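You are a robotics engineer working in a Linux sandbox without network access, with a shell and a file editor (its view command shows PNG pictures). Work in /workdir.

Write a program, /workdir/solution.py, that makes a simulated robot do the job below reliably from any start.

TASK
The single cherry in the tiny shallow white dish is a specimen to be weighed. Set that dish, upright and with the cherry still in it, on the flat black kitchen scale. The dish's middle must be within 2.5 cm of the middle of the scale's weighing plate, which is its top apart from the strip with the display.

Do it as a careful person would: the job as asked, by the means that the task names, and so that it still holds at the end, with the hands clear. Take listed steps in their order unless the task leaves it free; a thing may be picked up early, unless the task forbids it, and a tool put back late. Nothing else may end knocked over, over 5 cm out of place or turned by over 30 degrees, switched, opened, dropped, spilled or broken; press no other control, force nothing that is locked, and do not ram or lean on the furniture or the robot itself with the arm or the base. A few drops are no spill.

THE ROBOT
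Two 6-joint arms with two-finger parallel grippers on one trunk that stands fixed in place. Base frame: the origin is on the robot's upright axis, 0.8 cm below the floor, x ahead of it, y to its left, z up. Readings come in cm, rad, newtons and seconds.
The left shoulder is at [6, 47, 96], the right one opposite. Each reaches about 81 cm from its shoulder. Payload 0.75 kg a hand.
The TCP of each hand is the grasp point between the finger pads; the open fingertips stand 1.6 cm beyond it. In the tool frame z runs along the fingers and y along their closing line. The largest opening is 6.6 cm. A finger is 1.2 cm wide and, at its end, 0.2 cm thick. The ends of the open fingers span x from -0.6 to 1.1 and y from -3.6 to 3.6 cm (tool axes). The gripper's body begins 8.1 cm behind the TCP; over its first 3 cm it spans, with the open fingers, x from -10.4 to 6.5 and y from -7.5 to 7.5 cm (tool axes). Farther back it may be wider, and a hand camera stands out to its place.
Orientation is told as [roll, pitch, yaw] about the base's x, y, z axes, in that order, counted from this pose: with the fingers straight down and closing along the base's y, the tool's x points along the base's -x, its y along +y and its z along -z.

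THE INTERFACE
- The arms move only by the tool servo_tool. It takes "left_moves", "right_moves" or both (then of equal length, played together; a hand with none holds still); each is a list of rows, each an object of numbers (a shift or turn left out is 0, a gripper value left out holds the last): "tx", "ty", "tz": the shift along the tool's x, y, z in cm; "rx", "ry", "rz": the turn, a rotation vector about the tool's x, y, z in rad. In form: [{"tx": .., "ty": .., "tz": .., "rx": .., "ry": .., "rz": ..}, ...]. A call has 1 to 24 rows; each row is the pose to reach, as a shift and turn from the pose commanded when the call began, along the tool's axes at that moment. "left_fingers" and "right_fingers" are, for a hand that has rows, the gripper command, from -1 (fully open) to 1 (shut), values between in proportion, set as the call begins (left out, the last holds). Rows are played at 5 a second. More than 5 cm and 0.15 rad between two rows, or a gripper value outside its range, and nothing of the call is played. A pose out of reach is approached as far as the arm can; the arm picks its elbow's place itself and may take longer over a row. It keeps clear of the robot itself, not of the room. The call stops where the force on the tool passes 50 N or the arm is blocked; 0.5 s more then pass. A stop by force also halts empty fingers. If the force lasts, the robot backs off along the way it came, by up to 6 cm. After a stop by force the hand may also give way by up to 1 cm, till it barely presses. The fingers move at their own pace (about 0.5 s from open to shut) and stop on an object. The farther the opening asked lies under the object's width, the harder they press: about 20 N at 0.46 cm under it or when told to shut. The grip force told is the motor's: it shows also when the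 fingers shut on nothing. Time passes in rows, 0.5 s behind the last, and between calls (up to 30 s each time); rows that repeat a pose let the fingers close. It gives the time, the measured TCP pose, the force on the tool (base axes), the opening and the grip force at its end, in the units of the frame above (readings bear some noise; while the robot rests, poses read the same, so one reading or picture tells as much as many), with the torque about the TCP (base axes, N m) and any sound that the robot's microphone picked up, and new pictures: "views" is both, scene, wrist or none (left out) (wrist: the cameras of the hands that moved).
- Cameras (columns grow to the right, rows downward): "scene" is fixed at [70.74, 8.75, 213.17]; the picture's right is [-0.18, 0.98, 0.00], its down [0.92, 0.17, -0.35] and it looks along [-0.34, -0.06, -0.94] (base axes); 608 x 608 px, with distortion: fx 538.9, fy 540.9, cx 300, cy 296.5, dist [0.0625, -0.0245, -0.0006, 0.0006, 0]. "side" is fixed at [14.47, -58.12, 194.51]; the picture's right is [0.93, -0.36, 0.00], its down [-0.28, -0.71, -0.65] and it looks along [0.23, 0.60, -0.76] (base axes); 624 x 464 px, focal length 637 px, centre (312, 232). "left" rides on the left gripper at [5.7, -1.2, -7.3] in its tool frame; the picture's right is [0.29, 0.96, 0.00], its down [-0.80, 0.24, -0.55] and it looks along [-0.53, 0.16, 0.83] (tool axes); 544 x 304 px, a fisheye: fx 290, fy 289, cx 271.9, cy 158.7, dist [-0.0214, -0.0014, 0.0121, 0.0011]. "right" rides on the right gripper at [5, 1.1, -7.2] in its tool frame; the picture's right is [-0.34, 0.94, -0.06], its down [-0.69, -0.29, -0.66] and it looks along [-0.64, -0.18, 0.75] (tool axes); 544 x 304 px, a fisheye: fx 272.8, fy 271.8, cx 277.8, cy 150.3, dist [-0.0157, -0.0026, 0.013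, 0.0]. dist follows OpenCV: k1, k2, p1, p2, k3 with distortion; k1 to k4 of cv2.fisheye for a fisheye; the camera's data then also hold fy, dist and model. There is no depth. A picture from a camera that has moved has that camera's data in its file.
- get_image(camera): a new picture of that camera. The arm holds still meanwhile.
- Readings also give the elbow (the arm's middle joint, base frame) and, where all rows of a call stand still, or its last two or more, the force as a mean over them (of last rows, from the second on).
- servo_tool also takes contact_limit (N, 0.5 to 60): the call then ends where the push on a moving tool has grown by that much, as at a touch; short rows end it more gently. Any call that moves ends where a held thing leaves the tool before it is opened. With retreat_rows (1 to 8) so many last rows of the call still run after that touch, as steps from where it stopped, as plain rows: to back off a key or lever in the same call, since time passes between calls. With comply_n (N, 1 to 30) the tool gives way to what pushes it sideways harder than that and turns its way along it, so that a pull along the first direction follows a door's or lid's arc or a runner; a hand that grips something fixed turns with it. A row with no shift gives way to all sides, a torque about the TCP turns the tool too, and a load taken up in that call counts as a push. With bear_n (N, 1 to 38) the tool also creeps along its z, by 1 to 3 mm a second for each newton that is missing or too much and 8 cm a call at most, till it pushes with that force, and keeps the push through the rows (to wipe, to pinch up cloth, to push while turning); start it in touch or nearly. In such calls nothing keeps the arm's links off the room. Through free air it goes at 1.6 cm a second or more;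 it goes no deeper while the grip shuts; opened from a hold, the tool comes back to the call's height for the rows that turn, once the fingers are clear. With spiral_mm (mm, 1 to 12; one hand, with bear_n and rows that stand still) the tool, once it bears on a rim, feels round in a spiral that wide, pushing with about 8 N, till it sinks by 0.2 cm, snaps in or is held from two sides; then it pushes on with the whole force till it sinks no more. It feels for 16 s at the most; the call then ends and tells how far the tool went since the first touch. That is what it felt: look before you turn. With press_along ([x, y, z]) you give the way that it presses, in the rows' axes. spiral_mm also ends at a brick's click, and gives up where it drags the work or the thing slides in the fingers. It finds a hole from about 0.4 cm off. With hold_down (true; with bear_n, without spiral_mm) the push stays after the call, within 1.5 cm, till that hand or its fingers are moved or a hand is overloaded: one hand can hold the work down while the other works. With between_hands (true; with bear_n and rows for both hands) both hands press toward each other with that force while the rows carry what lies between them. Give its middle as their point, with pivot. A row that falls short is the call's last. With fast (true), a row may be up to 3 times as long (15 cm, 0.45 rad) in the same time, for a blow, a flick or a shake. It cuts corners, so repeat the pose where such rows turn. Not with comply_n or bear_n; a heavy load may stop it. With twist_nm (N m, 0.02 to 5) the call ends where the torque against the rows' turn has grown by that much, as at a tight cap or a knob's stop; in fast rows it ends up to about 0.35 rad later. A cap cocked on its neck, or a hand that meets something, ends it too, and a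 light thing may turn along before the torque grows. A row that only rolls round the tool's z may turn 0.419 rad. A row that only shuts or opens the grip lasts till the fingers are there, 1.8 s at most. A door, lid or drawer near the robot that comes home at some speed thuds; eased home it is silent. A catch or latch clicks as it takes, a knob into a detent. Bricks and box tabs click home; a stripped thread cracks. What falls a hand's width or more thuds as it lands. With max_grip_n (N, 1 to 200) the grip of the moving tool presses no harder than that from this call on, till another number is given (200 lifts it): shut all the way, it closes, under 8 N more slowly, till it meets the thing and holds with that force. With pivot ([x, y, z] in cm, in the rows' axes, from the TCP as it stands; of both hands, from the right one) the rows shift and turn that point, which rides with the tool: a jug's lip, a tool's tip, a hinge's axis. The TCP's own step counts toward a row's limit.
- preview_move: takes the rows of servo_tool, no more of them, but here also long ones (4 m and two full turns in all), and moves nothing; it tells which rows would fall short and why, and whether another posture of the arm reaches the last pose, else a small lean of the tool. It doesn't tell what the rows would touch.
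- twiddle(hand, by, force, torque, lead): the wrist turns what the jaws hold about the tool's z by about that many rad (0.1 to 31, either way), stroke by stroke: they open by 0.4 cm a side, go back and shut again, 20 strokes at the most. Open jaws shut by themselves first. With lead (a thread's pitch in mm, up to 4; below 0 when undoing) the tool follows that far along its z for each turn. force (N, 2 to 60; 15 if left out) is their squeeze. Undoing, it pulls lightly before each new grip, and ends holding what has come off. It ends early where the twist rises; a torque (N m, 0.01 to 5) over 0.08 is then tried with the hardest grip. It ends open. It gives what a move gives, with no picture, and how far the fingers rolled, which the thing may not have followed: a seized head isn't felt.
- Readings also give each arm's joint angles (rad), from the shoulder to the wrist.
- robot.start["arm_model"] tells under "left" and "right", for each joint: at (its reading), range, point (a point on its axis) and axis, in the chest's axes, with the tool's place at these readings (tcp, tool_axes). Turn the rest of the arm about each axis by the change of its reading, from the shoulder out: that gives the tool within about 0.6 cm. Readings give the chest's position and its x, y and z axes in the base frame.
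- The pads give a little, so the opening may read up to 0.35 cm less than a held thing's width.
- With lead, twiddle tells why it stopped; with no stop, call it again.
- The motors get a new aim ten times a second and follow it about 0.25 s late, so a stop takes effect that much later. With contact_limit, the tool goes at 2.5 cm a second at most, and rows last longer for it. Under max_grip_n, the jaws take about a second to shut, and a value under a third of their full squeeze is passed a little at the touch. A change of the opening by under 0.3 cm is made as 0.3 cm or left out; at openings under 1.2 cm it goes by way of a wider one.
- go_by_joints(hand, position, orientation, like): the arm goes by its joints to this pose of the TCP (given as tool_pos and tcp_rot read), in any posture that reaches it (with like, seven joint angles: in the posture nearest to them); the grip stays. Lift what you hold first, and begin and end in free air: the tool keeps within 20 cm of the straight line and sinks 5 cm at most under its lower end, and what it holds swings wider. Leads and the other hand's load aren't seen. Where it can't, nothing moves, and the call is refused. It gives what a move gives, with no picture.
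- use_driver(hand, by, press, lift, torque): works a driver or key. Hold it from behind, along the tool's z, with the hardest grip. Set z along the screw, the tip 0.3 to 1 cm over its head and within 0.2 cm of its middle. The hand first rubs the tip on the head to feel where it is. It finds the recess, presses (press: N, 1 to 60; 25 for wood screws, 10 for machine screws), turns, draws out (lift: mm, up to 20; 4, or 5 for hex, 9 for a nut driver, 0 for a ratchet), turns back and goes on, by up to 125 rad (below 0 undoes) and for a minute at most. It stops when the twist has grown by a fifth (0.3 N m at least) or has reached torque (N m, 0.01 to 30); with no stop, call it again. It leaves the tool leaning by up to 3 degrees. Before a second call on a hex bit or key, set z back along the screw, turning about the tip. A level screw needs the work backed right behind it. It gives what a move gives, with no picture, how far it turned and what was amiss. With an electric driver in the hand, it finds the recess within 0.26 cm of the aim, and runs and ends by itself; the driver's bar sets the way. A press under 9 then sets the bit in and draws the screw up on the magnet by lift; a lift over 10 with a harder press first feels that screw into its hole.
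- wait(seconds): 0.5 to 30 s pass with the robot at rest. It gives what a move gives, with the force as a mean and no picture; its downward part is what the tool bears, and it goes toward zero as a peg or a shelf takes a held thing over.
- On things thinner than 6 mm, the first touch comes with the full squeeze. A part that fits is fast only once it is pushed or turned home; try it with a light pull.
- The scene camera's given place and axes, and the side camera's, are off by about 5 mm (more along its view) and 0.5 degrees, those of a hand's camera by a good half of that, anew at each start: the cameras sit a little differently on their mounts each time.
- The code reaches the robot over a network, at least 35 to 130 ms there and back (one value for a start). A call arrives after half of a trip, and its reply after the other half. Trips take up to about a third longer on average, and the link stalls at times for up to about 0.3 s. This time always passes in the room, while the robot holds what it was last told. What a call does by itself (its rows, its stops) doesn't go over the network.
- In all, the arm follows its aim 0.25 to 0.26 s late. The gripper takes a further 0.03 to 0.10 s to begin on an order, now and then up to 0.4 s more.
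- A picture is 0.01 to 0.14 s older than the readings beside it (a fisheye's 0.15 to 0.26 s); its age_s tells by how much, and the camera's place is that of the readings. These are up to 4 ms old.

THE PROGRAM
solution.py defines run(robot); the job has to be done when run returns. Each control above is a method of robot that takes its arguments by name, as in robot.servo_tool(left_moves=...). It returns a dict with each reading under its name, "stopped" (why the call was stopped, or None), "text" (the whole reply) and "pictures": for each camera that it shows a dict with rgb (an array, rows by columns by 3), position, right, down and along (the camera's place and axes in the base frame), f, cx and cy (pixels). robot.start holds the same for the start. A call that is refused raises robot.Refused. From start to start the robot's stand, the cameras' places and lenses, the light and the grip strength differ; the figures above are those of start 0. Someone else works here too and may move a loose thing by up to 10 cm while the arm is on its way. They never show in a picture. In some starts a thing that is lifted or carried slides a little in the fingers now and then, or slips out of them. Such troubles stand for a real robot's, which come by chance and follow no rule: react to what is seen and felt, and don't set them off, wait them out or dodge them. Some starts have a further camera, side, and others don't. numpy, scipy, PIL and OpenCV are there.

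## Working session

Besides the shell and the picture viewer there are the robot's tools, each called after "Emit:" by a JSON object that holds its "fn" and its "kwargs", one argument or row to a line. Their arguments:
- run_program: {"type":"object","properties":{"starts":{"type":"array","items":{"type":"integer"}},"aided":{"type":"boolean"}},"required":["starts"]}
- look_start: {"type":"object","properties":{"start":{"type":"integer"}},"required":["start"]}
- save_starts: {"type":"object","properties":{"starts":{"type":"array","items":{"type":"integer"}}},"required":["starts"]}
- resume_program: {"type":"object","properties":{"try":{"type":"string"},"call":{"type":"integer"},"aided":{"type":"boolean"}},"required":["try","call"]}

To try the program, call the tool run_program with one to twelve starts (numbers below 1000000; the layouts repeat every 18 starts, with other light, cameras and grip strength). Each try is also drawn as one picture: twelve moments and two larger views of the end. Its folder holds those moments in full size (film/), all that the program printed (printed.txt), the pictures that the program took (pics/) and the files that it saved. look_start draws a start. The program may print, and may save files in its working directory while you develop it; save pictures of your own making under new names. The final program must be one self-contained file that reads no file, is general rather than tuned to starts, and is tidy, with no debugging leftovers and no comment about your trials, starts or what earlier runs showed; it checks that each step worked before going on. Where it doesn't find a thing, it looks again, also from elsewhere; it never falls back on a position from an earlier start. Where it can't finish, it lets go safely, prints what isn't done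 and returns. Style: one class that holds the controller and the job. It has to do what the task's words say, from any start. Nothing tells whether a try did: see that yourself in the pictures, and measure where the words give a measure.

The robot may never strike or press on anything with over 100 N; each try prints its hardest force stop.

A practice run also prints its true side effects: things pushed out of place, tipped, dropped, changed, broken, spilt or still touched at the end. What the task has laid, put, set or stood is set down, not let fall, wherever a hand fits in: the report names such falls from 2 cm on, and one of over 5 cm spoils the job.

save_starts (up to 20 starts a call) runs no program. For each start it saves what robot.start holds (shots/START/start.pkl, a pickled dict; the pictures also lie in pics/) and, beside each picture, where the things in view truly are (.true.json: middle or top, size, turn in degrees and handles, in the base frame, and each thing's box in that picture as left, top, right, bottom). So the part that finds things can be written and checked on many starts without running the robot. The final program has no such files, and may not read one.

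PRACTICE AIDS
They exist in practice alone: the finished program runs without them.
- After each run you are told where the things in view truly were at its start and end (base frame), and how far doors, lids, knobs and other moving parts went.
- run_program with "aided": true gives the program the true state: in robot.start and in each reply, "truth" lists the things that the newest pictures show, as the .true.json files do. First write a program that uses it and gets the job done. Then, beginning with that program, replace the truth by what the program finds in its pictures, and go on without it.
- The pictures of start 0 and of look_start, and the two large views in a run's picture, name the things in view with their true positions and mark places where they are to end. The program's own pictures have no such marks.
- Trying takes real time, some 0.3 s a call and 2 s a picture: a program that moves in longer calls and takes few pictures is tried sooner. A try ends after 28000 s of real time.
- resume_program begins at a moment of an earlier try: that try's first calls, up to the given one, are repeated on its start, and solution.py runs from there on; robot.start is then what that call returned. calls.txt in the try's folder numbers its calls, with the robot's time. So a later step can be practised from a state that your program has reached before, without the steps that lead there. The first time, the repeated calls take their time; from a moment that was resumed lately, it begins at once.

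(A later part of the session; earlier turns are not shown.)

```bash
cd /workdir; cat > ov.py <<'E'
import pickle,json,glob,numpy as np,cv2,sys
from PIL import Image
ims=[]
for s in range(18):
    d=pickle.load(open(f'shots/{s}/start.pkl','rb'))
    th={}
    for f in glob.glob(f'shots/{s}/pics/*.true.json'):
        for t in json.load(open(f))['things']:
            th[(t['name'],tuple(t.get('centre',t.get('top'))))]=t
    print('---',s,{k:(v['rgb'].shape[:2],v['position'].round(0).tolist(),v['f']) for k,v in d['pictures'].items()}, d['left_tool_pos'],d['right_tool_pos'],d['chest position'])
    for k,t in th.items():
        if k[0]!='strawberry': print('   ',{a:b for a,b in t.items() if a not in('box','corners')})
    im=d['pictures']['scene']['rgb']; c=np.zeros((640,640,3),np.uint8); sc=min(640/im.shape[0],640/im.shape[1],1); im=cv2.resize(im,None,fx=sc,fy=sc); c[:im.shape[0],:im.shape[1]]=im
    cv2.putText(c,str(s),(5,30),0,1,(255,255,0),2); ims.append(c)
for i in range(3):
    Image.fromarray(np.vstack([np.hstack(ims[i*6:i*6+3]),np.hstack(ims[i*6+3:i*6+6])])).save(f'pics/ov{i}.png')
E
python3 ov.py
```

```text
--- 0 {'scene': ((608, 608), [71.0, 9.0, 213.0], 538.9), 'right': ((304, 544), [25.0, -46.0, 123.0], 272.8), 'left': ((304, 544), [24.0, 46.0, 123.0], 290.0), 'side': ((464, 624), [14.0, -58.0, 195.0], 637.4)} [30.01, 46.99, 115.77] [30.01, -47.08, 115.8] [-0.01, -0.02, 96.0]
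    {'name': 'salt dish', 'centre': [41.9, -13.9, 108.2], 'size': [6.8, 6.6, 2.4], 'yaw': 32.0, 'tilt': 0, 'foot_top_z': [107.0, 109.4]}
    {'name': 'kitchen scale pan', 'top': [53.9, -1.5, 108.9], 'size': [15.5, 14.9], 'yaw': -180.0}
    {'name': 'dessert bowl', 'centre': [42.9, -35.2, 110.1], 'size': [13.6, 13.2, 6.3], 'yaw': 123.0, 'tilt': 0, 'foot_top_z': [107.0, 113.2]}
    {'name': 'russet apple', 'centre': [53.4, -54.3, 110.4], 'size': [7.0, 7.0, 6.0], 'yaw': 160.0, 'tilt': 1, 'foot_top_z': [107.3, 113.5]}
    {'name': 'half baguette', 'centre': [55.6, -48.7, 121.1], 'top_z': 124.8}
    {'name': 'glass fruit bowl', 'centre': [57.8, -54.3, 112.9], 'size': [25.1, 24.4, 11.8], 'yaw': 59.0, 'tilt': 0, 'foot_top_z': [107.0, 118.8]}
--- 1 {'scene': ((608, 608), [71.0, 7.0, 225.0], 429.7), 'right': ((304, 544), [25.0, -46.0, 123.0], 294.9), 'left': ((304, 544), [10.0, 71.0, 130.0], 285.0), 'side': ((464, 624), [12.0, 76.0, 210.0], 433.4)} [14.38, 72.01, 122.56] [30.03, -46.98, 115.75] [-0.0, -0.0, 95.98]
    {'name': 'salt dish', 'centre': [53.3, 63.2, 103.1], 'size': [6.6, 6.4, 2.3], 'yaw': 125.0, 'tilt': 0, 'foot_top_z': [102.0, 104.3]}
    {'name': 'kitchen scale pan', 'top': [40.6, 74.2, 103.8], 'size': [15.0, 14.4], 'yaw': -87.0}
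    {'name': 'kitchen scale tare button', 'centre': [30.3, 67.9, 103.9], 'handles': [[30.3, 67.9, 104.1]], 'moves': 'slides', 'axis': [0.0, 0.0, -1.0], 'now': -0.0, 'shut_open': [0.0, 0.2]}
    {'name': 'postcard', 'centre': [31.3, 87.0, 102.0], 'size': [10.2, 7.2, 0.1], 'yaw': 3.0, 'tilt': 0, 'foot_top_z': [102.0, 102.0]}
    {'name': 'kitchen scale', 'centre': [38.8, 74.1, 102.9], 'size': [17.5, 22.6, 1.8], 'yaw': -87.0, 'tilt': 0, 'foot_top_z': [102.0, 103.8]}
    {'name': 'postcard', 'centre': [31.8, 95.6, 107.8], 'size': [15.2, 10.8, 0.1], 'yaw': 3.0, 'tilt': 90, 'foot_top_z': [102.4, 113.1]}
    {'name': 'postcard', 'centre': [31.8, 96.8, 107.8], 'size': [15.2, 10.8, 0.1], 'yaw': 3.0, 'tilt': 90, 'foot_top_z': [102.4, 113.1]}
    {'name': 'postcard', 'centre': [31.7, 98.0, 107.8], 'size': [15.2, 10.8, 0.1], 'yaw': 3.0, 'tilt': 90, 'foot_top_z': [102.4, 113.1]}
    {'name': 'postcard rack', 'centre': [31.8, 96.8, 105.9], 'size': [7.4, 8.2, 7.9], 'yaw': -87.0, 'tilt': 0, 'foot_top_z': [102.0, 109.9]}
    {'name': 'memo pencil', 'centre': [21.2, 109.9, 128.0], 'size': [0.8, 0.8, 7.7], 'yaw': -47.0, 'tilt': 0, 'foot_top_z': [124.1, 131.8]}
    {'name': 'seed booklet cover', 'centre': [33.2, 105.1, 108.4], 'handles': [[33.4, 102.1, 112.8]], 'moves': 'turns', 'axis': [-0.01, 0.0, -1.0], 'pivot': [33.0, 108.5, 108.4], 'now': 0.0, 'shut_open': [0.0, 175.0]}
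    {'name': 'seed booklet', 'centre': [33.7, 105.2, 108.5], 'size': [6.8, 0.9, 11.8], 'yaw': -87.0, 'tilt': 1, 'foot_top_z': [102.6, 114.4]}
    {'name': 'receipt book cover', 'centre': [35.9, 105.2, 109.1], 'handles': [[36.2, 102.2, 114.0]], 'moves': 'turns', 'axis': [-0.02, 0.0, -1.0], 'pivot': [35.7, 108.7, 109.1], 'now': -0.0, 'shut_open': [0.0, 175.0]}
    {'name': 'receipt book', 'centre': [36.5, 105.3, 109.1], 'size': [6.8, 0.9, 13.0], 'yaw': -87.0, 'tilt': 1, 'foot_top_z': [102.6, 115.6]}
    {'name': 'stamp book cover', 'centre': [38.6, 105.4, 109.7], 'handles': [[38.8, 102.4, 115.3]], 'moves': 'turns', 'axis': [-0.01, 0.0, -1.0], 'pivot': [38.4, 108.8, 109.7], 'now': 0.0, 'shut_open': [0.0, 175.0]}
    {'name': 'stamp book', 'centre': [39.1, 105.5, 109.7], 'size': [6.8, 0.9, 14.3], 'yaw': -87.0, 'tilt': 1, 'foot_top_z': [102.6, 116.9]}
--- 2 {'scene': ((608, 608), [61.0, 5.0, 208.0], 502.2), 'right': ((304, 544), [25.0, -45.0, 123.0], 269.6), 'left': ((304, 544), [25.0, 47.0, 123.0], 271.8), 'side': ((464, 624), [21.0, 68.0, 184.0], 637.4)} [29.98, 47.02, 115.75] [30.0, -47.03, 115.72] [0.0, -0.0, 96.01]
    {'name': 'salt dish', 'centre': [53.3, 2.5, 103.5], 'size': [6.6, 6.4, 2.4], 'yaw': 78.0, 'tilt': 0, 'foot_top_z': [102.3, 104.6]}
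    {'name': 'kitchen scale pan', 'top': [52.8, 19.3, 104.1], 'size': [15.1, 14.4], 'yaw': -134.0}
    {'name': 'kitchen scale tare button', 'centre': [41.2, 22.6, 104.3], 'handles': [[41.2, 22.6, 104.4]], 'moves': 'slides', 'axis': [0.0, 0.0, -1.0], 'now': -0.0, 'shut_open': [0.0, 0.2]}
    {'name': 'postcard', 'centre': [55.9, 34.9, 102.3], 'size': [10.3, 7.2, 0.1], 'yaw': -44.0, 'tilt': 0, 'foot_top_z': [102.3, 102.3]}
    {'name': 'postcard', 'centre': [62.6, 40.4, 108.1], 'size': [15.3, 10.8, 0.1], 'yaw': -44.0, 'tilt': 90, 'foot_top_z': [102.7, 113.5]}
    {'name': 'postcard', 'centre': [63.4, 41.2, 108.1], 'size': [15.3, 10.8, 0.1], 'yaw': -44.0, 'tilt': 90, 'foot_top_z': [102.7, 113.5]}
    {'name': 'postcard', 'centre': [64.3, 42.1, 108.1], 'size': [15.3, 10.8, 0.1], 'yaw': -44.0, 'tilt': 90, 'foot_top_z': [102.7, 113.5]}
    {'name': 'postcard rack', 'centre': [63.5, 41.3, 106.3], 'size': [7.4, 8.2, 7.9], 'yaw': -134.0, 'tilt': 0, 'foot_top_z': [102.3, 110.2]}
    {'name': 'kitchen scale', 'centre': [51.5, 20.6, 103.2], 'size': [17.5, 22.7, 1.9], 'yaw': -134.0, 'tilt': 0, 'foot_top_z': [102.3, 104.1]}
    {'name': 'memo pencil', 'centre': [65.9, 57.9, 128.4], 'size': [0.8, 0.8, 7.7], 'yaw': -162.0, 'tilt': 0, 'foot_top_z': [124.5, 132.3]}
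    {'name': 'seed booklet cover', 'centre': [70.5, 45.8, 108.8], 'handles': [[68.5, 43.6, 113.2]], 'moves': 'turns', 'axis': [-0.01, 0.01, -1.0], 'pivot': [72.9, 48.3, 108.8], 'now': 0.0, 'shut_open': [0.0, 175.0]}
    {'name': 'seed booklet', 'centre': [71.0, 45.5, 108.8], 'size': [6.8, 0.9, 11.8], 'yaw': -134.0, 'tilt': 1, 'foot_top_z': [102.9, 114.7]}
    {'name': 'receipt book cover', 'centre': [72.5, 43.9, 109.4], 'handles': [[70.5, 41.7, 114.4]], 'moves': 'turns', 'axis': [-0.01, 0.01, -1.0], 'pivot': [74.9, 46.4, 109.4], 'now': -0.0, 'shut_open': [0.0, 175.0]}
    {'name': 'receipt book', 'centre': [72.9, 43.6, 109.5], 'size': [6.8, 0.9, 13.1], 'yaw': -134.0, 'tilt': 1, 'foot_top_z': [102.9, 116.0]}
--- 3 {'scene': ((608, 608), [45.0, 22.0, 229.0], 828.7), 'right': ((304, 544), [25.0, -45.0, 123.0], 286.7), 'left': ((304, 544), [9.0, 71.0, 130.0], 284.2), 'side': ((464, 624), [101.0, 5.0, 209.0], 495.3)} [14.59, 72.78, 122.81] [30.05, -47.01, 115.78] [0.01, -0.0, 96.01]
    {'name': 'salt dish', 'centre': [55.7, 42.7, 103.7], 'size': [6.6, 6.4, 2.3], 'yaw': 121.0, 'tilt': 0, 'foot_top_z': [102.5, 104.9]}
    {'name': 'kitchen scale pan', 'top': [44.0, 54.6, 104.4], 'size': [15.0, 14.4], 'yaw': -91.0}
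    {'name': 'memo pencil', 'centre': [27.4, 91.7, 128.5], 'size': [0.8, 0.8, 7.7], 'yaw': -64.0, 'tilt': 1, 'foot_top_z': [124.7, 132.4]}
    {'name': 'postcard', 'centre': [36.9, 76.6, 108.3], 'size': [15.2, 10.8, 0.1], 'yaw': -1.0, 'tilt': 90, 'foot_top_z': [102.9, 113.7]}
    {'name': 'postcard', 'centre': [36.9, 77.8, 108.3], 'size': [15.2, 10.8, 0.1], 'yaw': -1.0, 'tilt': 90, 'foot_top_z': [102.9, 113.7]}
    {'name': 'postcard', 'centre': [36.9, 79.1, 108.3], 'size': [15.2, 10.8, 0.1], 'yaw': -1.0, 'tilt': 90, 'foot_top_z': [102.9, 113.7]}
    {'name': 'postcard rack', 'centre': [36.9, 77.9, 106.5], 'size': [7.4, 8.2, 7.9], 'yaw': -91.0, 'tilt': 0, 'foot_top_z': [102.5, 110.4]}
    {'name': 'postcard', 'centre': [35.7, 68.1, 102.5], 'size': [10.2, 7.2, 0.1], 'yaw': -1.0, 'tilt': 0, 'foot_top_z': [102.5, 102.6]}
    {'name': 'seed booklet cover', 'centre': [39.0, 86.0, 109.0], 'handles': [[39.0, 83.0, 113.3]], 'moves': 'turns', 'axis': [-0.01, 0.0, -1.0], 'pivot': [39.0, 89.4, 109.0], 'now': 0.0, 'shut_open': [0.0, 175.0]}
    {'name': 'seed booklet', 'centre': [39.5, 86.0, 109.0], 'size': [6.7, 0.9, 11.8], 'yaw': -91.0, 'tilt': 1, 'foot_top_z': [103.1, 114.9]}
    {'name': 'receipt book cover', 'centre': [41.7, 85.9, 109.6], 'handles': [[41.7, 82.9, 114.6]], 'moves': 'turns', 'axis': [-0.02, 0.0, -1.0], 'pivot': [41.8, 89.4, 109.6], 'now': -0.0, 'shut_open': [0.0, 175.0]}
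    {'name': 'receipt book', 'centre': [42.2, 86.0, 109.7], 'size': [6.7, 0.9, 13.0], 'yaw': -91.0, 'tilt': 1, 'foot_top_z': [103.1, 116.2]}
    {'name': 'stamp book cover', 'centre': [44.3, 85.9, 110.2], 'handles': [[44.3, 82.9, 115.8]], 'moves': 'turns', 'axis': [-0.01, 0.0, -1.0], 'pivot': [44.4, 89.3, 110.2], 'now': 0.0, 'shut_open': [0.0, 175.0]}
    {'name': 'stamp book', 'centre': [44.9, 85.9, 110.3], 'size': [6.8, 0.9, 14.3], 'yaw': -91.0, 'tilt': 1, 'foot_top_z': [103.1, 117.4]}
    {'name': 'kitchen scale tare button', 'centre': [33.2, 49.2, 104.5], 'handles': [[33.2, 49.2, 104.6]], 'moves': 'slides', 'axis': [0.0, 0.0, -1.0], 'now': -0.0, 'shut_open': [0.0, 0.2]}
    {'name': 'letter box', 'centre': [44.7, 85.9, 105.6], 'size': [8.7, 15.4, 6.2], 'yaw': -91.0, 'tilt': 0, 'foot_top_z': [102.5, 108.7]}
--- 4 {'scene': ((608, 608), [21.0, -11.0, 214.0], 845.4), 'right': ((304, 544), [25.0, -46.0, 123.0], 287.4), 'left': ((304, 544), [25.0, 46.0, 123.0], 285.7), 'side': ((464, 624), [91.0, -54.0, 169.0], 550.7)} [30.01, 47.06, 115.72] [30.01, -47.03, 115.72] [-0.03, -0.01, 96.0]
    {'name': 'salt dish', 'centre': [55.9, 4.5, 104.2], 'size': [6.6, 6.4, 2.3], 'yaw': 79.0, 'tilt': 0, 'foot_top_z': [103.0, 105.4]}
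    {'name': 'kitchen scale pan', 'top': [55.2, 21.1, 104.9], 'size': [15.0, 14.4], 'yaw': -133.0}
    {'name': 'kitchen scale tare button', 'centre': [43.6, 24.3, 105.0], 'handles': [[43.6, 24.3, 105.1]], 'moves': 'slides', 'axis': [0.0, 0.0, -1.0], 'now': -0.0, 'shut_open': [0.0, 0.2]}
    {'name': 'postcard', 'centre': [58.2, 36.7, 103.1], 'size': [10.2, 7.2, 0.1], 'yaw': -43.0, 'tilt': 0, 'foot_top_z': [103.0, 103.1]}
    {'name': 'postcard', 'centre': [64.7, 42.2, 108.8], 'size': [15.2, 10.7, 0.1], 'yaw': -43.0, 'tilt': 90, 'foot_top_z': [103.5, 114.2]}
    {'name': 'kitchen scale', 'centre': [53.9, 22.4, 104.0], 'size': [17.4, 22.6, 1.8], 'yaw': -133.0, 'tilt': 0, 'foot_top_z': [103.0, 104.9]}
    {'name': 'postcard', 'centre': [65.6, 43.1, 108.8], 'size': [15.2, 10.7, 0.1], 'yaw': -43.0, 'tilt': 90, 'foot_top_z': [103.5, 114.2]}
    {'name': 'postcard', 'centre': [66.4, 44.0, 108.8], 'size': [15.2, 10.7, 0.1], 'yaw': -43.0, 'tilt': 90, 'foot_top_z': [103.5, 114.2]}
    {'name': 'postcard rack', 'centre': [65.6, 43.1, 107.0], 'size': [7.4, 8.2, 7.9], 'yaw': -133.0, 'tilt': 0, 'foot_top_z': [103.0, 110.9]}
    {'name': 'seed booklet cover', 'centre': [72.6, 47.7, 109.5], 'handles': [[70.6, 45.4, 113.9]], 'moves': 'turns', 'axis': [-0.01, 0.01, -1.0], 'pivot': [75.0, 50.2, 109.5], 'now': 0.0, 'shut_open': [0.0, 175.0]}
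    {'name': 'seed booklet', 'centre': [73.0, 47.4, 109.5], 'size': [6.7, 0.9, 11.8], 'yaw': -133.0, 'tilt': 1, 'foot_top_z': [103.7, 115.4]}
    {'name': 'receipt book cover', 'centre': [74.6, 45.8, 110.1], 'handles': [[72.6, 43.5, 115.1]], 'moves': 'turns', 'axis': [-0.01, 0.01, -1.0], 'pivot': [77.0, 48.3, 110.1], 'now': -0.0, 'shut_open': [0.0, 175.0]}
--- 5 {'scene': ((608, 608), [68.0, 5.0, 230.0], 422.4), 'right': ((304, 544), [25.0, -46.0, 123.0], 275.8), 'left': ((304, 544), [9.0, 70.0, 123.0], 265.9), 'side': ((464, 624), [89.0, -57.0, 184.0], 552.3)} [14.39, 71.94, 115.47] [30.0, -46.98, 115.75] [0.0, 0.0, 95.98]
    {'name': 'salt dish', 'centre': [46.4, 66.0, 107.0], 'size': [6.7, 6.6, 2.4], 'yaw': 119.0, 'tilt': 0, 'foot_top_z': [105.8, 108.2]}
    {'name': 'kitchen scale pan', 'top': [34.8, 78.5, 107.7], 'size': [15.3, 14.7], 'yaw': -93.0}
    {'name': 'kitchen scale tare button', 'centre': [23.6, 73.2, 107.8], 'handles': [[23.6, 73.2, 107.9]], 'moves': 'slides', 'axis': [0.0, 0.0, -1.0], 'now': -0.0, 'shut_open': [0.0, 0.2]}
    {'name': 'kitchen scale', 'centre': [32.9, 78.6, 106.7], 'size': [17.8, 23.1, 1.9], 'yaw': -93.0, 'tilt': 0, 'foot_top_z': [105.8, 107.7]}
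    {'name': 'postcard', 'centre': [26.7, 92.5, 105.8], 'size': [10.5, 7.3, 0.1], 'yaw': -3.0, 'tilt': 0, 'foot_top_z': [105.8, 105.8]}
    {'name': 'postcard', 'centre': [28.2, 101.1, 111.7], 'size': [15.5, 11.0, 0.1], 'yaw': -3.0, 'tilt': 90, 'foot_top_z': [106.2, 117.2]}
    {'name': 'cherry', 'centre': [46.4, 66.0, 107.3], 'size': [2.5, 2.5, 2.2], 'yaw': -93.0, 'tilt': 0, 'foot_top_z': [106.2, 108.4]}
    {'name': 'postcard', 'centre': [28.2, 102.4, 111.7], 'size': [15.5, 11.0, 0.1], 'yaw': -3.0, 'tilt': 90, 'foot_top_z': [106.2, 117.2]}
    {'name': 'postcard rack', 'centre': [28.2, 102.4, 109.8], 'size': [7.5, 8.4, 8.1], 'yaw': -93.0, 'tilt': 0, 'foot_top_z': [105.8, 113.8]}
    {'name': 'postcard', 'centre': [28.3, 103.7, 111.7], 'size': [15.5, 11.0, 0.1], 'yaw': -3.0, 'tilt': 90, 'foot_top_z': [106.2, 117.2]}
    {'name': 'seed booklet', 'centre': [31.1, 110.7, 112.4], 'size': [6.9, 0.9, 12.0], 'yaw': -93.0, 'tilt': 1, 'foot_top_z': [106.4, 118.4]}
    {'name': 'receipt book', 'centre': [33.9, 110.6, 113.1], 'size': [6.9, 0.9, 13.3], 'yaw': -93.0, 'tilt': 1, 'foot_top_z': [106.4, 119.7]}
    {'name': 'stamp book cover', 'centre': [36.1, 110.4, 113.7], 'handles': [[36.0, 107.3, 119.4]], 'moves': 'turns', 'axis': [-0.01, 0.0, -1.0], 'pivot': [36.2, 113.9, 113.6], 'now': 0.0, 'shut_open': [0.0, 175.0]}
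--- 6 {'scene': ((608, 608), [72.0, -12.0, 181.0], 818.4), 'right': ((304, 544), [22.0, -11.0, 124.0], 284.8), 'left': ((304, 544), [25.0, 17.0, 123.0], 285.1), 'side': ((464, 624), [85.0, -79.0, 174.0], 637.4)} [30.55, 17.94, 116.24] [26.53, -11.82, 116.22] [-0.01, 0.01, 95.99]
    {'name': 'salt dish', 'centre': [62.7, -4.6, 96.9], 'size': [6.2, 6.0, 2.2], 'yaw': 78.0, 'tilt': 0, 'foot_top_z': [95.8, 98.0]}
    {'name': 'kitchen scale pan', 'top': [62.2, 11.0, 97.6], 'size': [14.1, 13.5], 'yaw': -134.0}
    {'name': 'kitchen scale tare button', 'centre': [51.3, 14.1, 97.7], 'handles': [[51.3, 14.1, 97.8]], 'moves': 'slides', 'axis': [0.0, 0.0, -1.0], 'now': -0.0, 'shut_open': [0.0, 0.2]}
    {'name': 'kitchen scale', 'centre': [60.9, 12.2, 96.7], 'size': [16.4, 21.2, 1.7], 'yaw': -134.0, 'tilt': 0, 'foot_top_z': [95.8, 97.6]}
    {'name': 'postcard', 'centre': [65.0, 25.6, 95.9], 'size': [9.6, 6.7, 0.0], 'yaw': -44.0, 'tilt': 0, 'foot_top_z': [95.8, 95.9]}
    {'name': 'cherry', 'centre': [62.7, -4.6, 97.3], 'size': [2.3, 2.3, 2.1], 'yaw': -134.0, 'tilt': 0, 'foot_top_z': [96.2, 98.3]}
--- 7 {'scene': ((608, 608), [9.0, 15.0, 188.0], 536.3), 'right': ((304, 544), [23.0, -21.0, 122.0], 268.4), 'left': ((304, 544), [25.0, 46.0, 123.0], 284.4), 'side': ((464, 624), [2.0, 92.0, 188.0], 637.4)} [30.02, 47.05, 115.74] [27.66, -22.21, 115.0] [-0.0, 0.0, 96.01]
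    {'name': 'salt dish', 'centre': [37.9, -13.5, 95.7], 'size': [6.1, 6.0, 2.2], 'yaw': 26.0, 'tilt': 0, 'foot_top_z': [94.6, 96.8]}
    {'name': 'kitchen scale pan', 'top': [49.9, -3.6, 96.3], 'size': [13.9, 13.4], 'yaw': 174.0}
    {'name': 'dessert bowl', 'centre': [36.8, -32.7, 97.4], 'size': [12.2, 11.9, 5.6], 'yaw': 117.0, 'tilt': 0, 'foot_top_z': [94.6, 100.3]}
    {'name': 'cherry', 'centre': [37.9, -13.5, 96.0], 'size': [2.2, 2.2, 2.0], 'yaw': 174.0, 'tilt': 0, 'foot_top_z': [95.0, 97.1]}
< truncated lines 96-102 >
...]}
    {'name': 'russet apple', 'centre': [57.6, -41.3, 110.5], 'size': [7.3, 7.3, 6.3], 'yaw': 85.0, 'tilt': 0, 'foot_top_z': [107.3, 113.7]}
    {'name': 'half baguette', 'centre': [54.1, -31.7, 121.2], 'top_z': 124.9}
    {'name': 'kitchen scale tare button', 'centre': [51.5, 27.5, 108.9], 'handles': [[51.5, 27.5, 109.1]], 'moves': 'slides', 'axis': [0.0, 0.0, -1.0], 'now': -0.0, 'shut_open': [0.0, 0.2]}
    {'name': 'half baguette', 'centre': [56.0, -35.5, 125.9], 'top_z': 129.7}
    {'name': 'russet apple', 'centre': [58.3, -33.8, 110.6], 'size': [7.6, 7.6, 6.5], 'yaw': -148.0, 'tilt': 2, 'foot_top_z': [107.2, 114.1]}
    {'name': 'sideboard linen drawer', 'centre': [42.7, -62.6, 90.1], 'handles': [[24.7, -61.1, 91.9]], 'moves': 'slides', 'axis': [-1.0, 0.08, 0.0], 'now': 5.31, 'shut_open': [0.0, 32.1]}
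--- 9 {'scene': ((608, 608), [70.0, -6.0, 208.0], 458.7), 'right': ((304, 544), [25.0, -46.0, 123.0], 261.1), 'left': ((304, 544), [28.0, 35.0, 120.0], 273.7), 'side': ((464, 624), [77.0, -75.0, 159.0], 637.4)} [33.18, 35.96, 113.33] [30.02, -47.08, 115.69] [-0.03, 0.0, 96.01]
    {'name': 'salt dish', 'centre': [52.8, 45.7, 94.1], 'size': [5.9, 5.8, 2.1], 'yaw': 123.0, 'tilt': 0, 'foot_top_z': [93.0, 95.2]}
    {'name': 'kitchen scale pan', 'top': [41.8, 56.1, 94.7], 'size': [13.5, 13.0], 'yaw': -89.0}
    {'name': 'kitchen scale tare button', 'centre': [32.3, 50.8, 94.8], 'handles': [[32.3, 50.8, 94.9]], 'moves': 'slides', 'axis': [0.0, 0.0, -1.0], 'now': -0.0, 'shut_open': [0.0, 0.2]}
    {'name': 'kitchen scale', 'centre': [40.1, 56.1, 93.9], 'size': [15.8, 20.4, 1.7], 'yaw': -89.0, 'tilt': 0, 'foot_top_z': [93.0, 94.7]}
    {'name': 'cherry', 'centre': [52.8, 45.7, 94.4], 'size': [2.2, 2.2, 2.0], 'yaw': -89.0, 'tilt': 0, 'foot_top_z': [93.4, 95.4]}
    {'name': 'postcard', 'centre': [33.9, 68.0, 93.1], 'size': [9.2, 6.5, 0.0], 'yaw': 1.0, 'tilt': 0, 'foot_top_z': [93.0, 93.1]}
    {'name': 'dessert bowl', 'centre': [63.5, 57.9, 95.8], 'size': [12.6, 12.3, 5.5], 'yaw': 147.0, 'tilt': 0, 'foot_top_z': [93.0, 98.5]}
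    {'name': 'postcard', 'centre': [34.7, 75.7, 98.3], 'size': [13.7, 9.7, 0.0], 'yaw': 1.0, 'tilt': 90, 'foot_top_z': [93.4, 103.1]}
--- 10 {'scene': ((608, 608), [30.0, -6.0, 219.0], 845.4), 'right': ((304, 544), [25.0, -46.0, 123.0], 261.6), 'left': ((304, 544), [25.0, 46.0, 123.0], 294.4), 'side': ((464, 624), [82.0, 24.0, 202.0], 581.2)} [29.97, 47.01, 115.7] [30.0, -47.04, 115.79] [0.01, -0.0, 96.0]
    {'name': 'salt dish', 'centre': [54.3, 0.6, 107.8], 'size': [6.8, 6.7, 2.4], 'yaw': 76.0, 'tilt': 0, 'foot_top_z': [106.5, 109.0]}
    {'name': 'kitchen scale pan', 'top': [54.6, 17.9, 108.5], 'size': [15.6, 14.9], 'yaw': -136.0}
    {'name': 'kitchen scale tare button', 'centre': [42.7, 21.9, 108.6], 'handles': [[42.7, 21.9, 108.7]], 'moves': 'slides', 'axis': [0.0, 0.0, -1.0], 'now': -0.0, 'shut_open': [0.0, 0.2]}
    {'name': 'postcard', 'centre': [58.5, 33.9, 106.6], 'size': [10.6, 7.4, 0.1], 'yaw': -46.0, 'tilt': 0, 'foot_top_z': [106.5, 106.6]}
    {'name': 'postcard', 'centre': [65.6, 39.2, 112.6], 'size': [15.8, 11.2, 0.1], 'yaw': -46.0, 'tilt': 90, 'foot_top_z': [107.0, 118.1]}
    {'name': 'kitchen scale', 'centre': [53.2, 19.3, 107.5], 'size': [18.1, 23.5, 1.9], 'yaw': -136.0, 'tilt': 0, 'foot_top_z': [106.5, 108.5]}
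    {'name': 'postcard', 'centre': [66.5, 40.1, 112.6], 'size': [15.8, 11.2, 0.1], 'yaw': -46.0, 'tilt': 90, 'foot_top_z': [107.0, 118.1]}
    {'name': 'postcard rack', 'centre': [66.5, 40.1, 110.7], 'size': [7.6, 8.5, 8.2], 'yaw': -136.0, 'tilt': 0, 'foot_top_z': [106.5, 114.8]}
    {'name': 'postcard', 'centre': [67.4, 41.0, 112.6], 'size': [15.8, 11.2, 0.1], 'yaw': -46.0, 'tilt': 90, 'foot_top_z': [107.0, 118.1]}
    {'name': 'seed booklet cover', 'centre': [74.1, 44.5, 113.3], 'handles': [[71.8, 42.3, 117.8]], 'moves': 'turns', 'axis': [-0.01, 0.01, -1.0], 'pivot': [76.7, 47.0, 113.2], 'now': 0.0, 'shut_open': [0.0, 175.0]}
    {'name': 'seed booklet', 'centre': [74.5, 44.2, 113.3], 'size': [7.0, 0.9, 12.2], 'yaw': -136.0, 'tilt': 1, 'foot_top_z': [107.2, 119.4]}
--- 11 {'scene': ((608, 608), [41.0, 7.0, 221.0], 812.4), 'right': ((304, 544), [25.0, -45.0, 123.0], 258.9), 'left': ((304, 544), [25.0, 46.0, 123.0], 276.7), 'side': ((464, 624), [105.0, -13.0, 186.0], 555.0)} [30.05, 47.0, 115.72] [30.02, -46.97, 115.75] [0.01, -0.0, 95.99]
    {'name': 'salt dish', 'centre': [58.9, 4.5, 108.5], 'size': [6.8, 6.7, 2.4], 'yaw': 80.0, 'tilt': 0, 'foot_top_z': [107.3, 109.7]}
    {'name': 'kitchen scale pan', 'top': [57.8, 21.8, 109.2], 'size': [15.6, 14.9], 'yaw': -132.0}
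    {'name': 'kitchen scale tare button', 'centre': [45.7, 24.9, 109.3], 'handles': [[45.7, 24.9, 109.5]], 'moves': 'slides', 'axis': [0.0, 0.0, -1.0], 'now': -0.0, 'shut_open': [0.0, 0.2]}
    {'name': 'postcard', 'centre': [60.5, 38.0, 107.3], 'size': [10.6, 7.4, 0.1], 'yaw': -42.0, 'tilt': 0, 'foot_top_z': [107.3, 107.3]}
    {'name': 'kitchen scale', 'centre': [56.4, 23.1, 108.3], 'size': [18.1, 23.5, 1.9], 'yaw': -132.0, 'tilt': 0, 'foot_top_z': [107.3, 109.2]}
    {'name': 'postcard', 'centre': [67.3, 43.9, 113.3], 'size': [15.8, 11.2, 0.1], 'yaw': -42.0, 'tilt': 90, 'foot_top_z': [107.7, 118.9]}
    {'name': 'postcard', 'centre': [68.1, 44.8, 113.3], 'size': [15.8, 11.2, 0.1], 'yaw': -42.0, 'tilt': 90, 'foot_top_z': [107.7, 118.9]}
    {'name': 'postcard rack', 'centre': [68.1, 44.9, 111.4], 'size': [7.7, 8.5, 8.2], 'yaw': -132.0, 'tilt': 0, 'foot_top_z': [107.3, 115.5]}
    {'name': 'postcard', 'centre': [69.0, 45.8, 113.3], 'size': [15.8, 11.2, 0.1], 'yaw': -42.0, 'tilt': 90, 'foot_top_z': [107.7, 118.9]}
--- 12 {'scene': ((608, 608), [23.0, -9.0, 215.0], 853.8), 'right': ((304, 544), [25.0, -45.0, 123.0], 256.5), 'left': ((304, 544), [25.0, 45.0, 123.0], 288.1), 'side': ((464, 624), [108.0, -63.0, 202.0], 637.4)} [30.03, 46.97, 115.69] [30.02, -46.95, 115.78] [-0.01, 0.02, 95.99]
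    {'name': 'salt dish', 'centre': [52.0, 0.5, 105.8], 'size': [6.7, 6.5, 2.4], 'yaw': 77.0, 'tilt': 0, 'foot_top_z': [104.6, 107.0]}
    {'name': 'kitchen scale pan', 'top': [51.8, 17.5, 106.5], 'size': [15.2, 14.6], 'yaw': -135.0}
    {'name': 'kitchen scale tare button', 'centre': [40.1, 21.1, 106.6], 'handles': [[40.1, 21.1, 106.7]], 'moves': 'slides', 'axis': [0.0, 0.0, -1.0], 'now': -0.0, 'shut_open': [0.0, 0.2]}
    {'name': 'postcard', 'centre': [55.3, 33.2, 104.6], 'size': [10.4, 7.3, 0.1], 'yaw': -45.0, 'tilt': 0, 'foot_top_z': [104.6, 104.7]}
    {'name': 'postcard', 'centre': [62.1, 38.6, 110.5], 'size': [15.4, 10.9, 0.1], 'yaw': -45.0, 'tilt': 90, 'foot_top_z': [105.0, 116.0]}
    {'name': 'postcard', 'centre': [63.0, 39.5, 110.5], 'size': [15.4, 10.9, 0.1], 'yaw': -45.0, 'tilt': 90, 'foot_top_z': [105.0, 116.0]}
    {'name': 'postcard', 'centre': [63.9, 40.4, 110.5], 'size': [15.4, 10.9, 0.1], 'yaw': -45.0, 'tilt': 90, 'foot_top_z': [105.0, 116.0]}
    {'name': 'postcard rack', 'centre': [63.0, 39.5, 108.6], 'size': [7.5, 8.3, 8.0], 'yaw': -135.0, 'tilt': 0, 'foot_top_z': [104.6, 112.6]}
    {'name': 'kitchen scale', 'centre': [50.5, 18.8, 105.5], 'size': [17.7, 23.0, 1.9], 'yaw': -135.0, 'tilt': 0, 'foot_top_z': [104.6, 106.5]}
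    {'name': 'seed booklet cover', 'centre': [70.3, 44.0, 111.2], 'handles': [[68.2, 41.7, 115.6]], 'moves': 'turns', 'axis': [-0.01, 0.01, -1.0], 'pivot': [72.8, 46.4, 111.2], 'now': 0.0, 'shut_open': [0.0, 175.0]}
    {'name': 'seed booklet', 'centre': [70.7, 43.6, 111.2], 'size': [6.9, 0.9, 12.0], 'yaw': -135.0, 'tilt': 1, 'foot_top_z': [105.2, 117.2]}
    {'name': 'receipt book cover', 'centre': [72.3, 42.0, 111.8], 'handles': [[70.1, 39.8, 116.9]], 'moves': 'turns', 'axis': [-0.01, 0.01, -1.0], 'pivot': [74.7, 44.5, 111.8], 'now': -0.0, 'shut_open': [0.0, 175.0]}
    {'name': 'receipt book', 'centre': [72.7, 41.7, 111.9], 'size': [6.9, 0.9, 13.2], 'yaw': -135.0, 'tilt': 1, 'foot_top_z': [105.2, 118.5]}
    {'name': 'stamp book cover', 'centre': [74.1, 40.1, 112.5], 'handles': [[72.0, 37.9, 118.1]], 'moves': 'turns', 'axis': [-0.01, 0.01, -1.0], 'pivot': [76.6, 42.6, 112.4], 'now': 0.0, 'shut_open': [0.0, 175.0]}
--- 13 {'scene': ((608, 608), [29.0, -17.0, 217.0], 828.7), 'right': ((304, 544), [25.0, -46.0, 123.0], 293.1), 'left': ((304, 544), [26.0, 45.0, 123.0], 268.3), 'side': ((464, 624), [87.0, 7.0, 199.0], 539.4)} [30.01, 47.01, 115.75] [30.02, -47.01, 115.73] [0.01, 0.0, 96.02]
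    {'name': 'salt dish', 'centre': [62.3, -7.0, 108.2], 'size': [6.9, 6.7, 2.5], 'yaw': 79.0, 'tilt': 0, 'foot_top_z': [107.0, 109.5]}
    {'name': 'kitchen scale pan', 'top': [61.5, 10.5, 108.9], 'size': [15.7, 15.1], 'yaw': -133.0}
    {'name': 'kitchen scale tare button', 'centre': [49.3, 13.8, 109.1], 'handles': [[49.3, 13.8, 109.2]], 'moves': 'slides', 'axis': [0.0, 0.0, -1.0], 'now': -0.0, 'shut_open': [0.0, 0.2]}
    {'name': 'postcard', 'centre': [64.5, 26.9, 107.0], 'size': [10.8, 7.5, 0.1], 'yaw': -43.0, 'tilt': 0, 'foot_top_z': [107.0, 107.0]}
    {'name': 'postcard', 'centre': [71.4, 32.7, 113.1], 'size': [15.9, 11.3, 0.1], 'yaw': -43.0, 'tilt': 90, 'foot_top_z': [107.4, 118.7]}
    {'name': 'postcard', 'centre': [72.2, 33.6, 113.1], 'size': [15.9, 11.3, 0.1], 'yaw': -43.0, 'tilt': 90, 'foot_top_z': [107.4, 118.7]}
    {'name': 'postcard rack', 'centre': [72.3, 33.6, 111.1], 'size': [7.7, 8.6, 8.3], 'yaw': -133.0, 'tilt': 0, 'foot_top_z': [107.0, 115.3]}
    {'name': 'postcard', 'centre': [73.1, 34.6, 113.1], 'size': [15.9, 11.3, 0.1], 'yaw': -43.0, 'tilt': 90, 'foot_top_z': [107.4, 118.7]}
--- 14 {'scene': ((608, 608), [69.0, 9.0, 215.0], 554.5), 'right': ((304, 544), [25.0, -46.0, 123.0], 295.8), 'left': ((304, 544), [25.0, 46.0, 123.0], 270.1), 'side': ((464, 624), [20.0, 62.0, 193.0], 637.4)} [29.98, 46.95, 115.79] [30.01, -47.02, 115.74] [-0.01, 0.0, 96.01]
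    {'name': 'salt dish', 'centre': [43.6, -3.3, 107.9], 'size': [6.8, 6.7, 2.4], 'yaw': 28.0, 'tilt': 0, 'foot_top_z': [106.7, 109.2]}
    {'name': 'kitchen scale pan', 'top': [56.7, 8.1, 108.6], 'size': [15.6, 15.0], 'yaw': 176.0}
    {'name': 'russet apple', 'centre': [52.0, -44.7, 110.2], 'size': [7.0, 7.0, 6.0], 'yaw': 156.0, 'tilt': 1, 'foot_top_z': [107.1, 113.3]}
    {'name': 'half baguette', 'centre': [54.7, -39.3, 121.0], 'top_z': 124.7}
    {'name': 'glass fruit bowl', 'centre': [56.5, -45.1, 112.7], 'size': [25.2, 24.6, 11.9], 'yaw': 55.0, 'tilt': 0, 'foot_top_z': [106.7, 118.6]}
    {'name': 'half baguette', 'centre': [56.5, -46.9, 120.7], 'top_z': 124.3}
    {'name': 'dessert bowl', 'centre': [43.0, -24.8, 109.9], 'size': [13.7, 13.3, 6.3], 'yaw': 118.0, 'tilt': 0, 'foot_top_z': [106.7, 113.0]}
    {'name': 'postcard', 'centre': [42.2, -70.3, 106.8], 'size': [15.8, 11.2, 0.1], 'yaw': -114.0, 'tilt': 0, 'foot_top_z': [106.7, 106.8]}
    {'name': 'half baguette', 'centre': [56.7, -43.1, 125.7], 'top_z': 129.5}
    {'name': 'russet apple', 'centre': [58.3, -49.0, 110.3], 'size': [7.3, 7.3, 6.3], 'yaw': 84.0, 'tilt': 2, 'foot_top_z': [107.0, 113.7]}
--- 15 {'scene': ((608, 608), [70.0, 11.0, 211.0], 522.9), 'right': ((304, 544), [25.0, -46.0, 123.0], 270.6), 'left': ((304, 544), [25.0, 45.0, 123.0], 295.4), 'side': ((464, 624), [33.0, 71.0, 182.0], 637.4)} [30.03, 47.08, 115.75] [30.02, -46.99, 115.7] [0.0, 0.0, 96.0]
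    {'name': 'salt dish', 'centre': [42.8, -10.4, 104.9], 'size': [6.6, 6.4, 2.4], 'yaw': 27.0, 'tilt': 0, 'foot_top_z': [103.7, 106.0]}
    {'name': 'kitchen scale pan', 'top': [55.5, 0.4, 105.5], 'size': [15.1, 14.4], 'yaw': 175.0}
    {'name': 'russet apple', 'centre': [50.3, -50.6, 107.0], 'size': [6.8, 6.8, 5.8], 'yaw': 155.0, 'tilt': 1, 'foot_top_z': [104.0, 110.0]}
    {'name': 'half baguette', 'centre': [53.3, -45.2, 117.4], 'top_z': 121.1}
    {'name': 'half baguette', 'centre': [54.6, -52.7, 117.1], 'top_z': 120.7}
    {'name': 'dessert bowl', 'centre': [40.6, -26.0, 106.7], 'size': [13.2, 12.9, 6.1], 'yaw': 138.0, 'tilt': 0, 'foot_top_z': [103.7, 109.8]}
    {'name': 'half baguette', 'centre': [54.8, -48.9, 121.8], 'top_z': 125.6}
    {'name': 'glass fruit bowl', 'centre': [54.6, -50.9, 109.4], 'size': [24.3, 23.7, 11.4], 'yaw': 54.0, 'tilt': 0, 'foot_top_z': [103.7, 115.1]}
--- 16 {'scene': ((608, 608), [61.0, 1.0, 219.0], 853.8), 'right': ((304, 544), [25.0, -46.0, 123.0], 286.3), 'left': ((304, 544), [25.0, 46.0, 123.0], 275.5), 'side': ((464, 624), [24.0, 55.0, 200.0], 637.4)} [30.02, 47.05, 115.78] [30.04, -46.95, 115.77] [-0.01, -0.0, 96.0]
    {'name': 'salt dish', 'centre': [44.8, 5.3, 108.3], 'size': [6.9, 6.7, 2.5], 'yaw': 27.0, 'tilt': 0, 'foot_top_z': [107.1, 109.5]}
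    {'name': 'kitchen scale pan', 'top': [58.2, 16.8, 109.0], 'size': [15.8, 15.1], 'yaw': 175.0}
    {'name': 'postcard', 'centre': [42.8, -62.3, 107.1], 'size': [15.9, 11.3, 0.1], 'yaw': -115.0, 'tilt': 0, 'foot_top_z': [107.1, 107.1]}
    {'name': 'russet apple', 'centre': [53.0, -36.6, 110.6], 'size': [7.1, 7.1, 6.1], 'yaw': 155.0, 'tilt': 1, 'foot_top_z': [107.4, 113.7]}
    {'name': 'half baguette', 'centre': [57.4, -38.8, 121.2], 'top_z': 124.8}
    {'name': 'glass fruit bowl', 'centre': [57.4, -37.0, 113.0], 'size': [25.5, 24.8, 12.0], 'yaw': 54.0, 'tilt': 0, 'foot_top_z': [107.1, 119.0]}
    {'name': 'russet apple', 'centre': [59.2, -40.9, 110.7], 'size': [7.4, 7.4, 6.3], 'yaw': 84.0, 'tilt': 0, 'foot_top_z': [107.5, 113.8]}
    {'name': 'kitchen scale tare button', 'centre': [53.2, 28.4, 109.1], 'handles': [[53.2, 28.4, 109.3]], 'moves': 'slides', 'axis': [0.0, 0.0, -1.0], 'now': -0.0, 'shut_open': [0.0, 0.2]}
    {'name': 'half baguette', 'centre': [55.7, -31.2, 121.5], 'top_z': 125.2}
    {'name': 'half baguette', 'centre': [57.6, -35.0, 126.2], 'top_z': 130.1}
    {'name': 'meringue', 'centre': [42.6, -75.7, 109.2], 'size': [4.7, 4.7, 3.5], 'yaw': 47.0, 'tilt': 0, 'foot_top_z': [107.5, 110.9]}
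    {'name': 'russet apple', 'centre': [59.9, -33.5, 110.8], 'size': [7.7, 7.7, 6.6], 'yaw': -148.0, 'tilt': 0, 'foot_top_z': [107.5, 114.1]}
    {'name': 'dessert bowl', 'centre': [42.4, -16.6, 110.2], 'size': [13.8, 13.5, 6.4], 'yaw': 109.0, 'tilt': 0, 'foot_top_z': [107.1, 113.4]}
--- 17 {'scene': ((608, 608), [49.0, 19.0, 217.0], 845.4), 'right': ((304, 544), [25.0, -46.0, 123.0], 267.7), 'left': ((304, 544), [25.0, 46.0, 123.0], 269.3), 'side': ((464, 624), [80.0, -67.0, 176.0], 637.4)} [29.99, 47.03, 115.75] [30.0, -46.98, 115.82] [0.0, 0.0, 96.0]
    {'name': 'salt dish', 'centre': [41.4, -17.0, 108.3], 'size': [6.9, 6.7, 2.5], 'yaw': 36.0, 'tilt': 0, 'foot_top_z': [107.0, 109.5]}
    {'name': 'kitchen scale pan', 'top': [52.9, -3.8, 109.0], 'size': [15.7, 15.1], 'yaw': -176.0}
    {'name': 'dessert bowl', 'centre': [44.8, -40.2, 110.2], 'size': [13.8, 13.4, 6.4], 'yaw': 112.0, 'tilt': 0, 'foot_top_z': [107.0, 113.4]}
    {'name': 'russet apple', 'centre': [55.5, -57.2, 110.5], 'size': [7.1, 7.1, 6.1], 'yaw': 164.0, 'tilt': 1, 'foot_top_z': [107.4, 113.6]}
    {'name': 'half baguette', 'centre': [57.4, -51.4, 121.4], 'top_z': 125.1}
```

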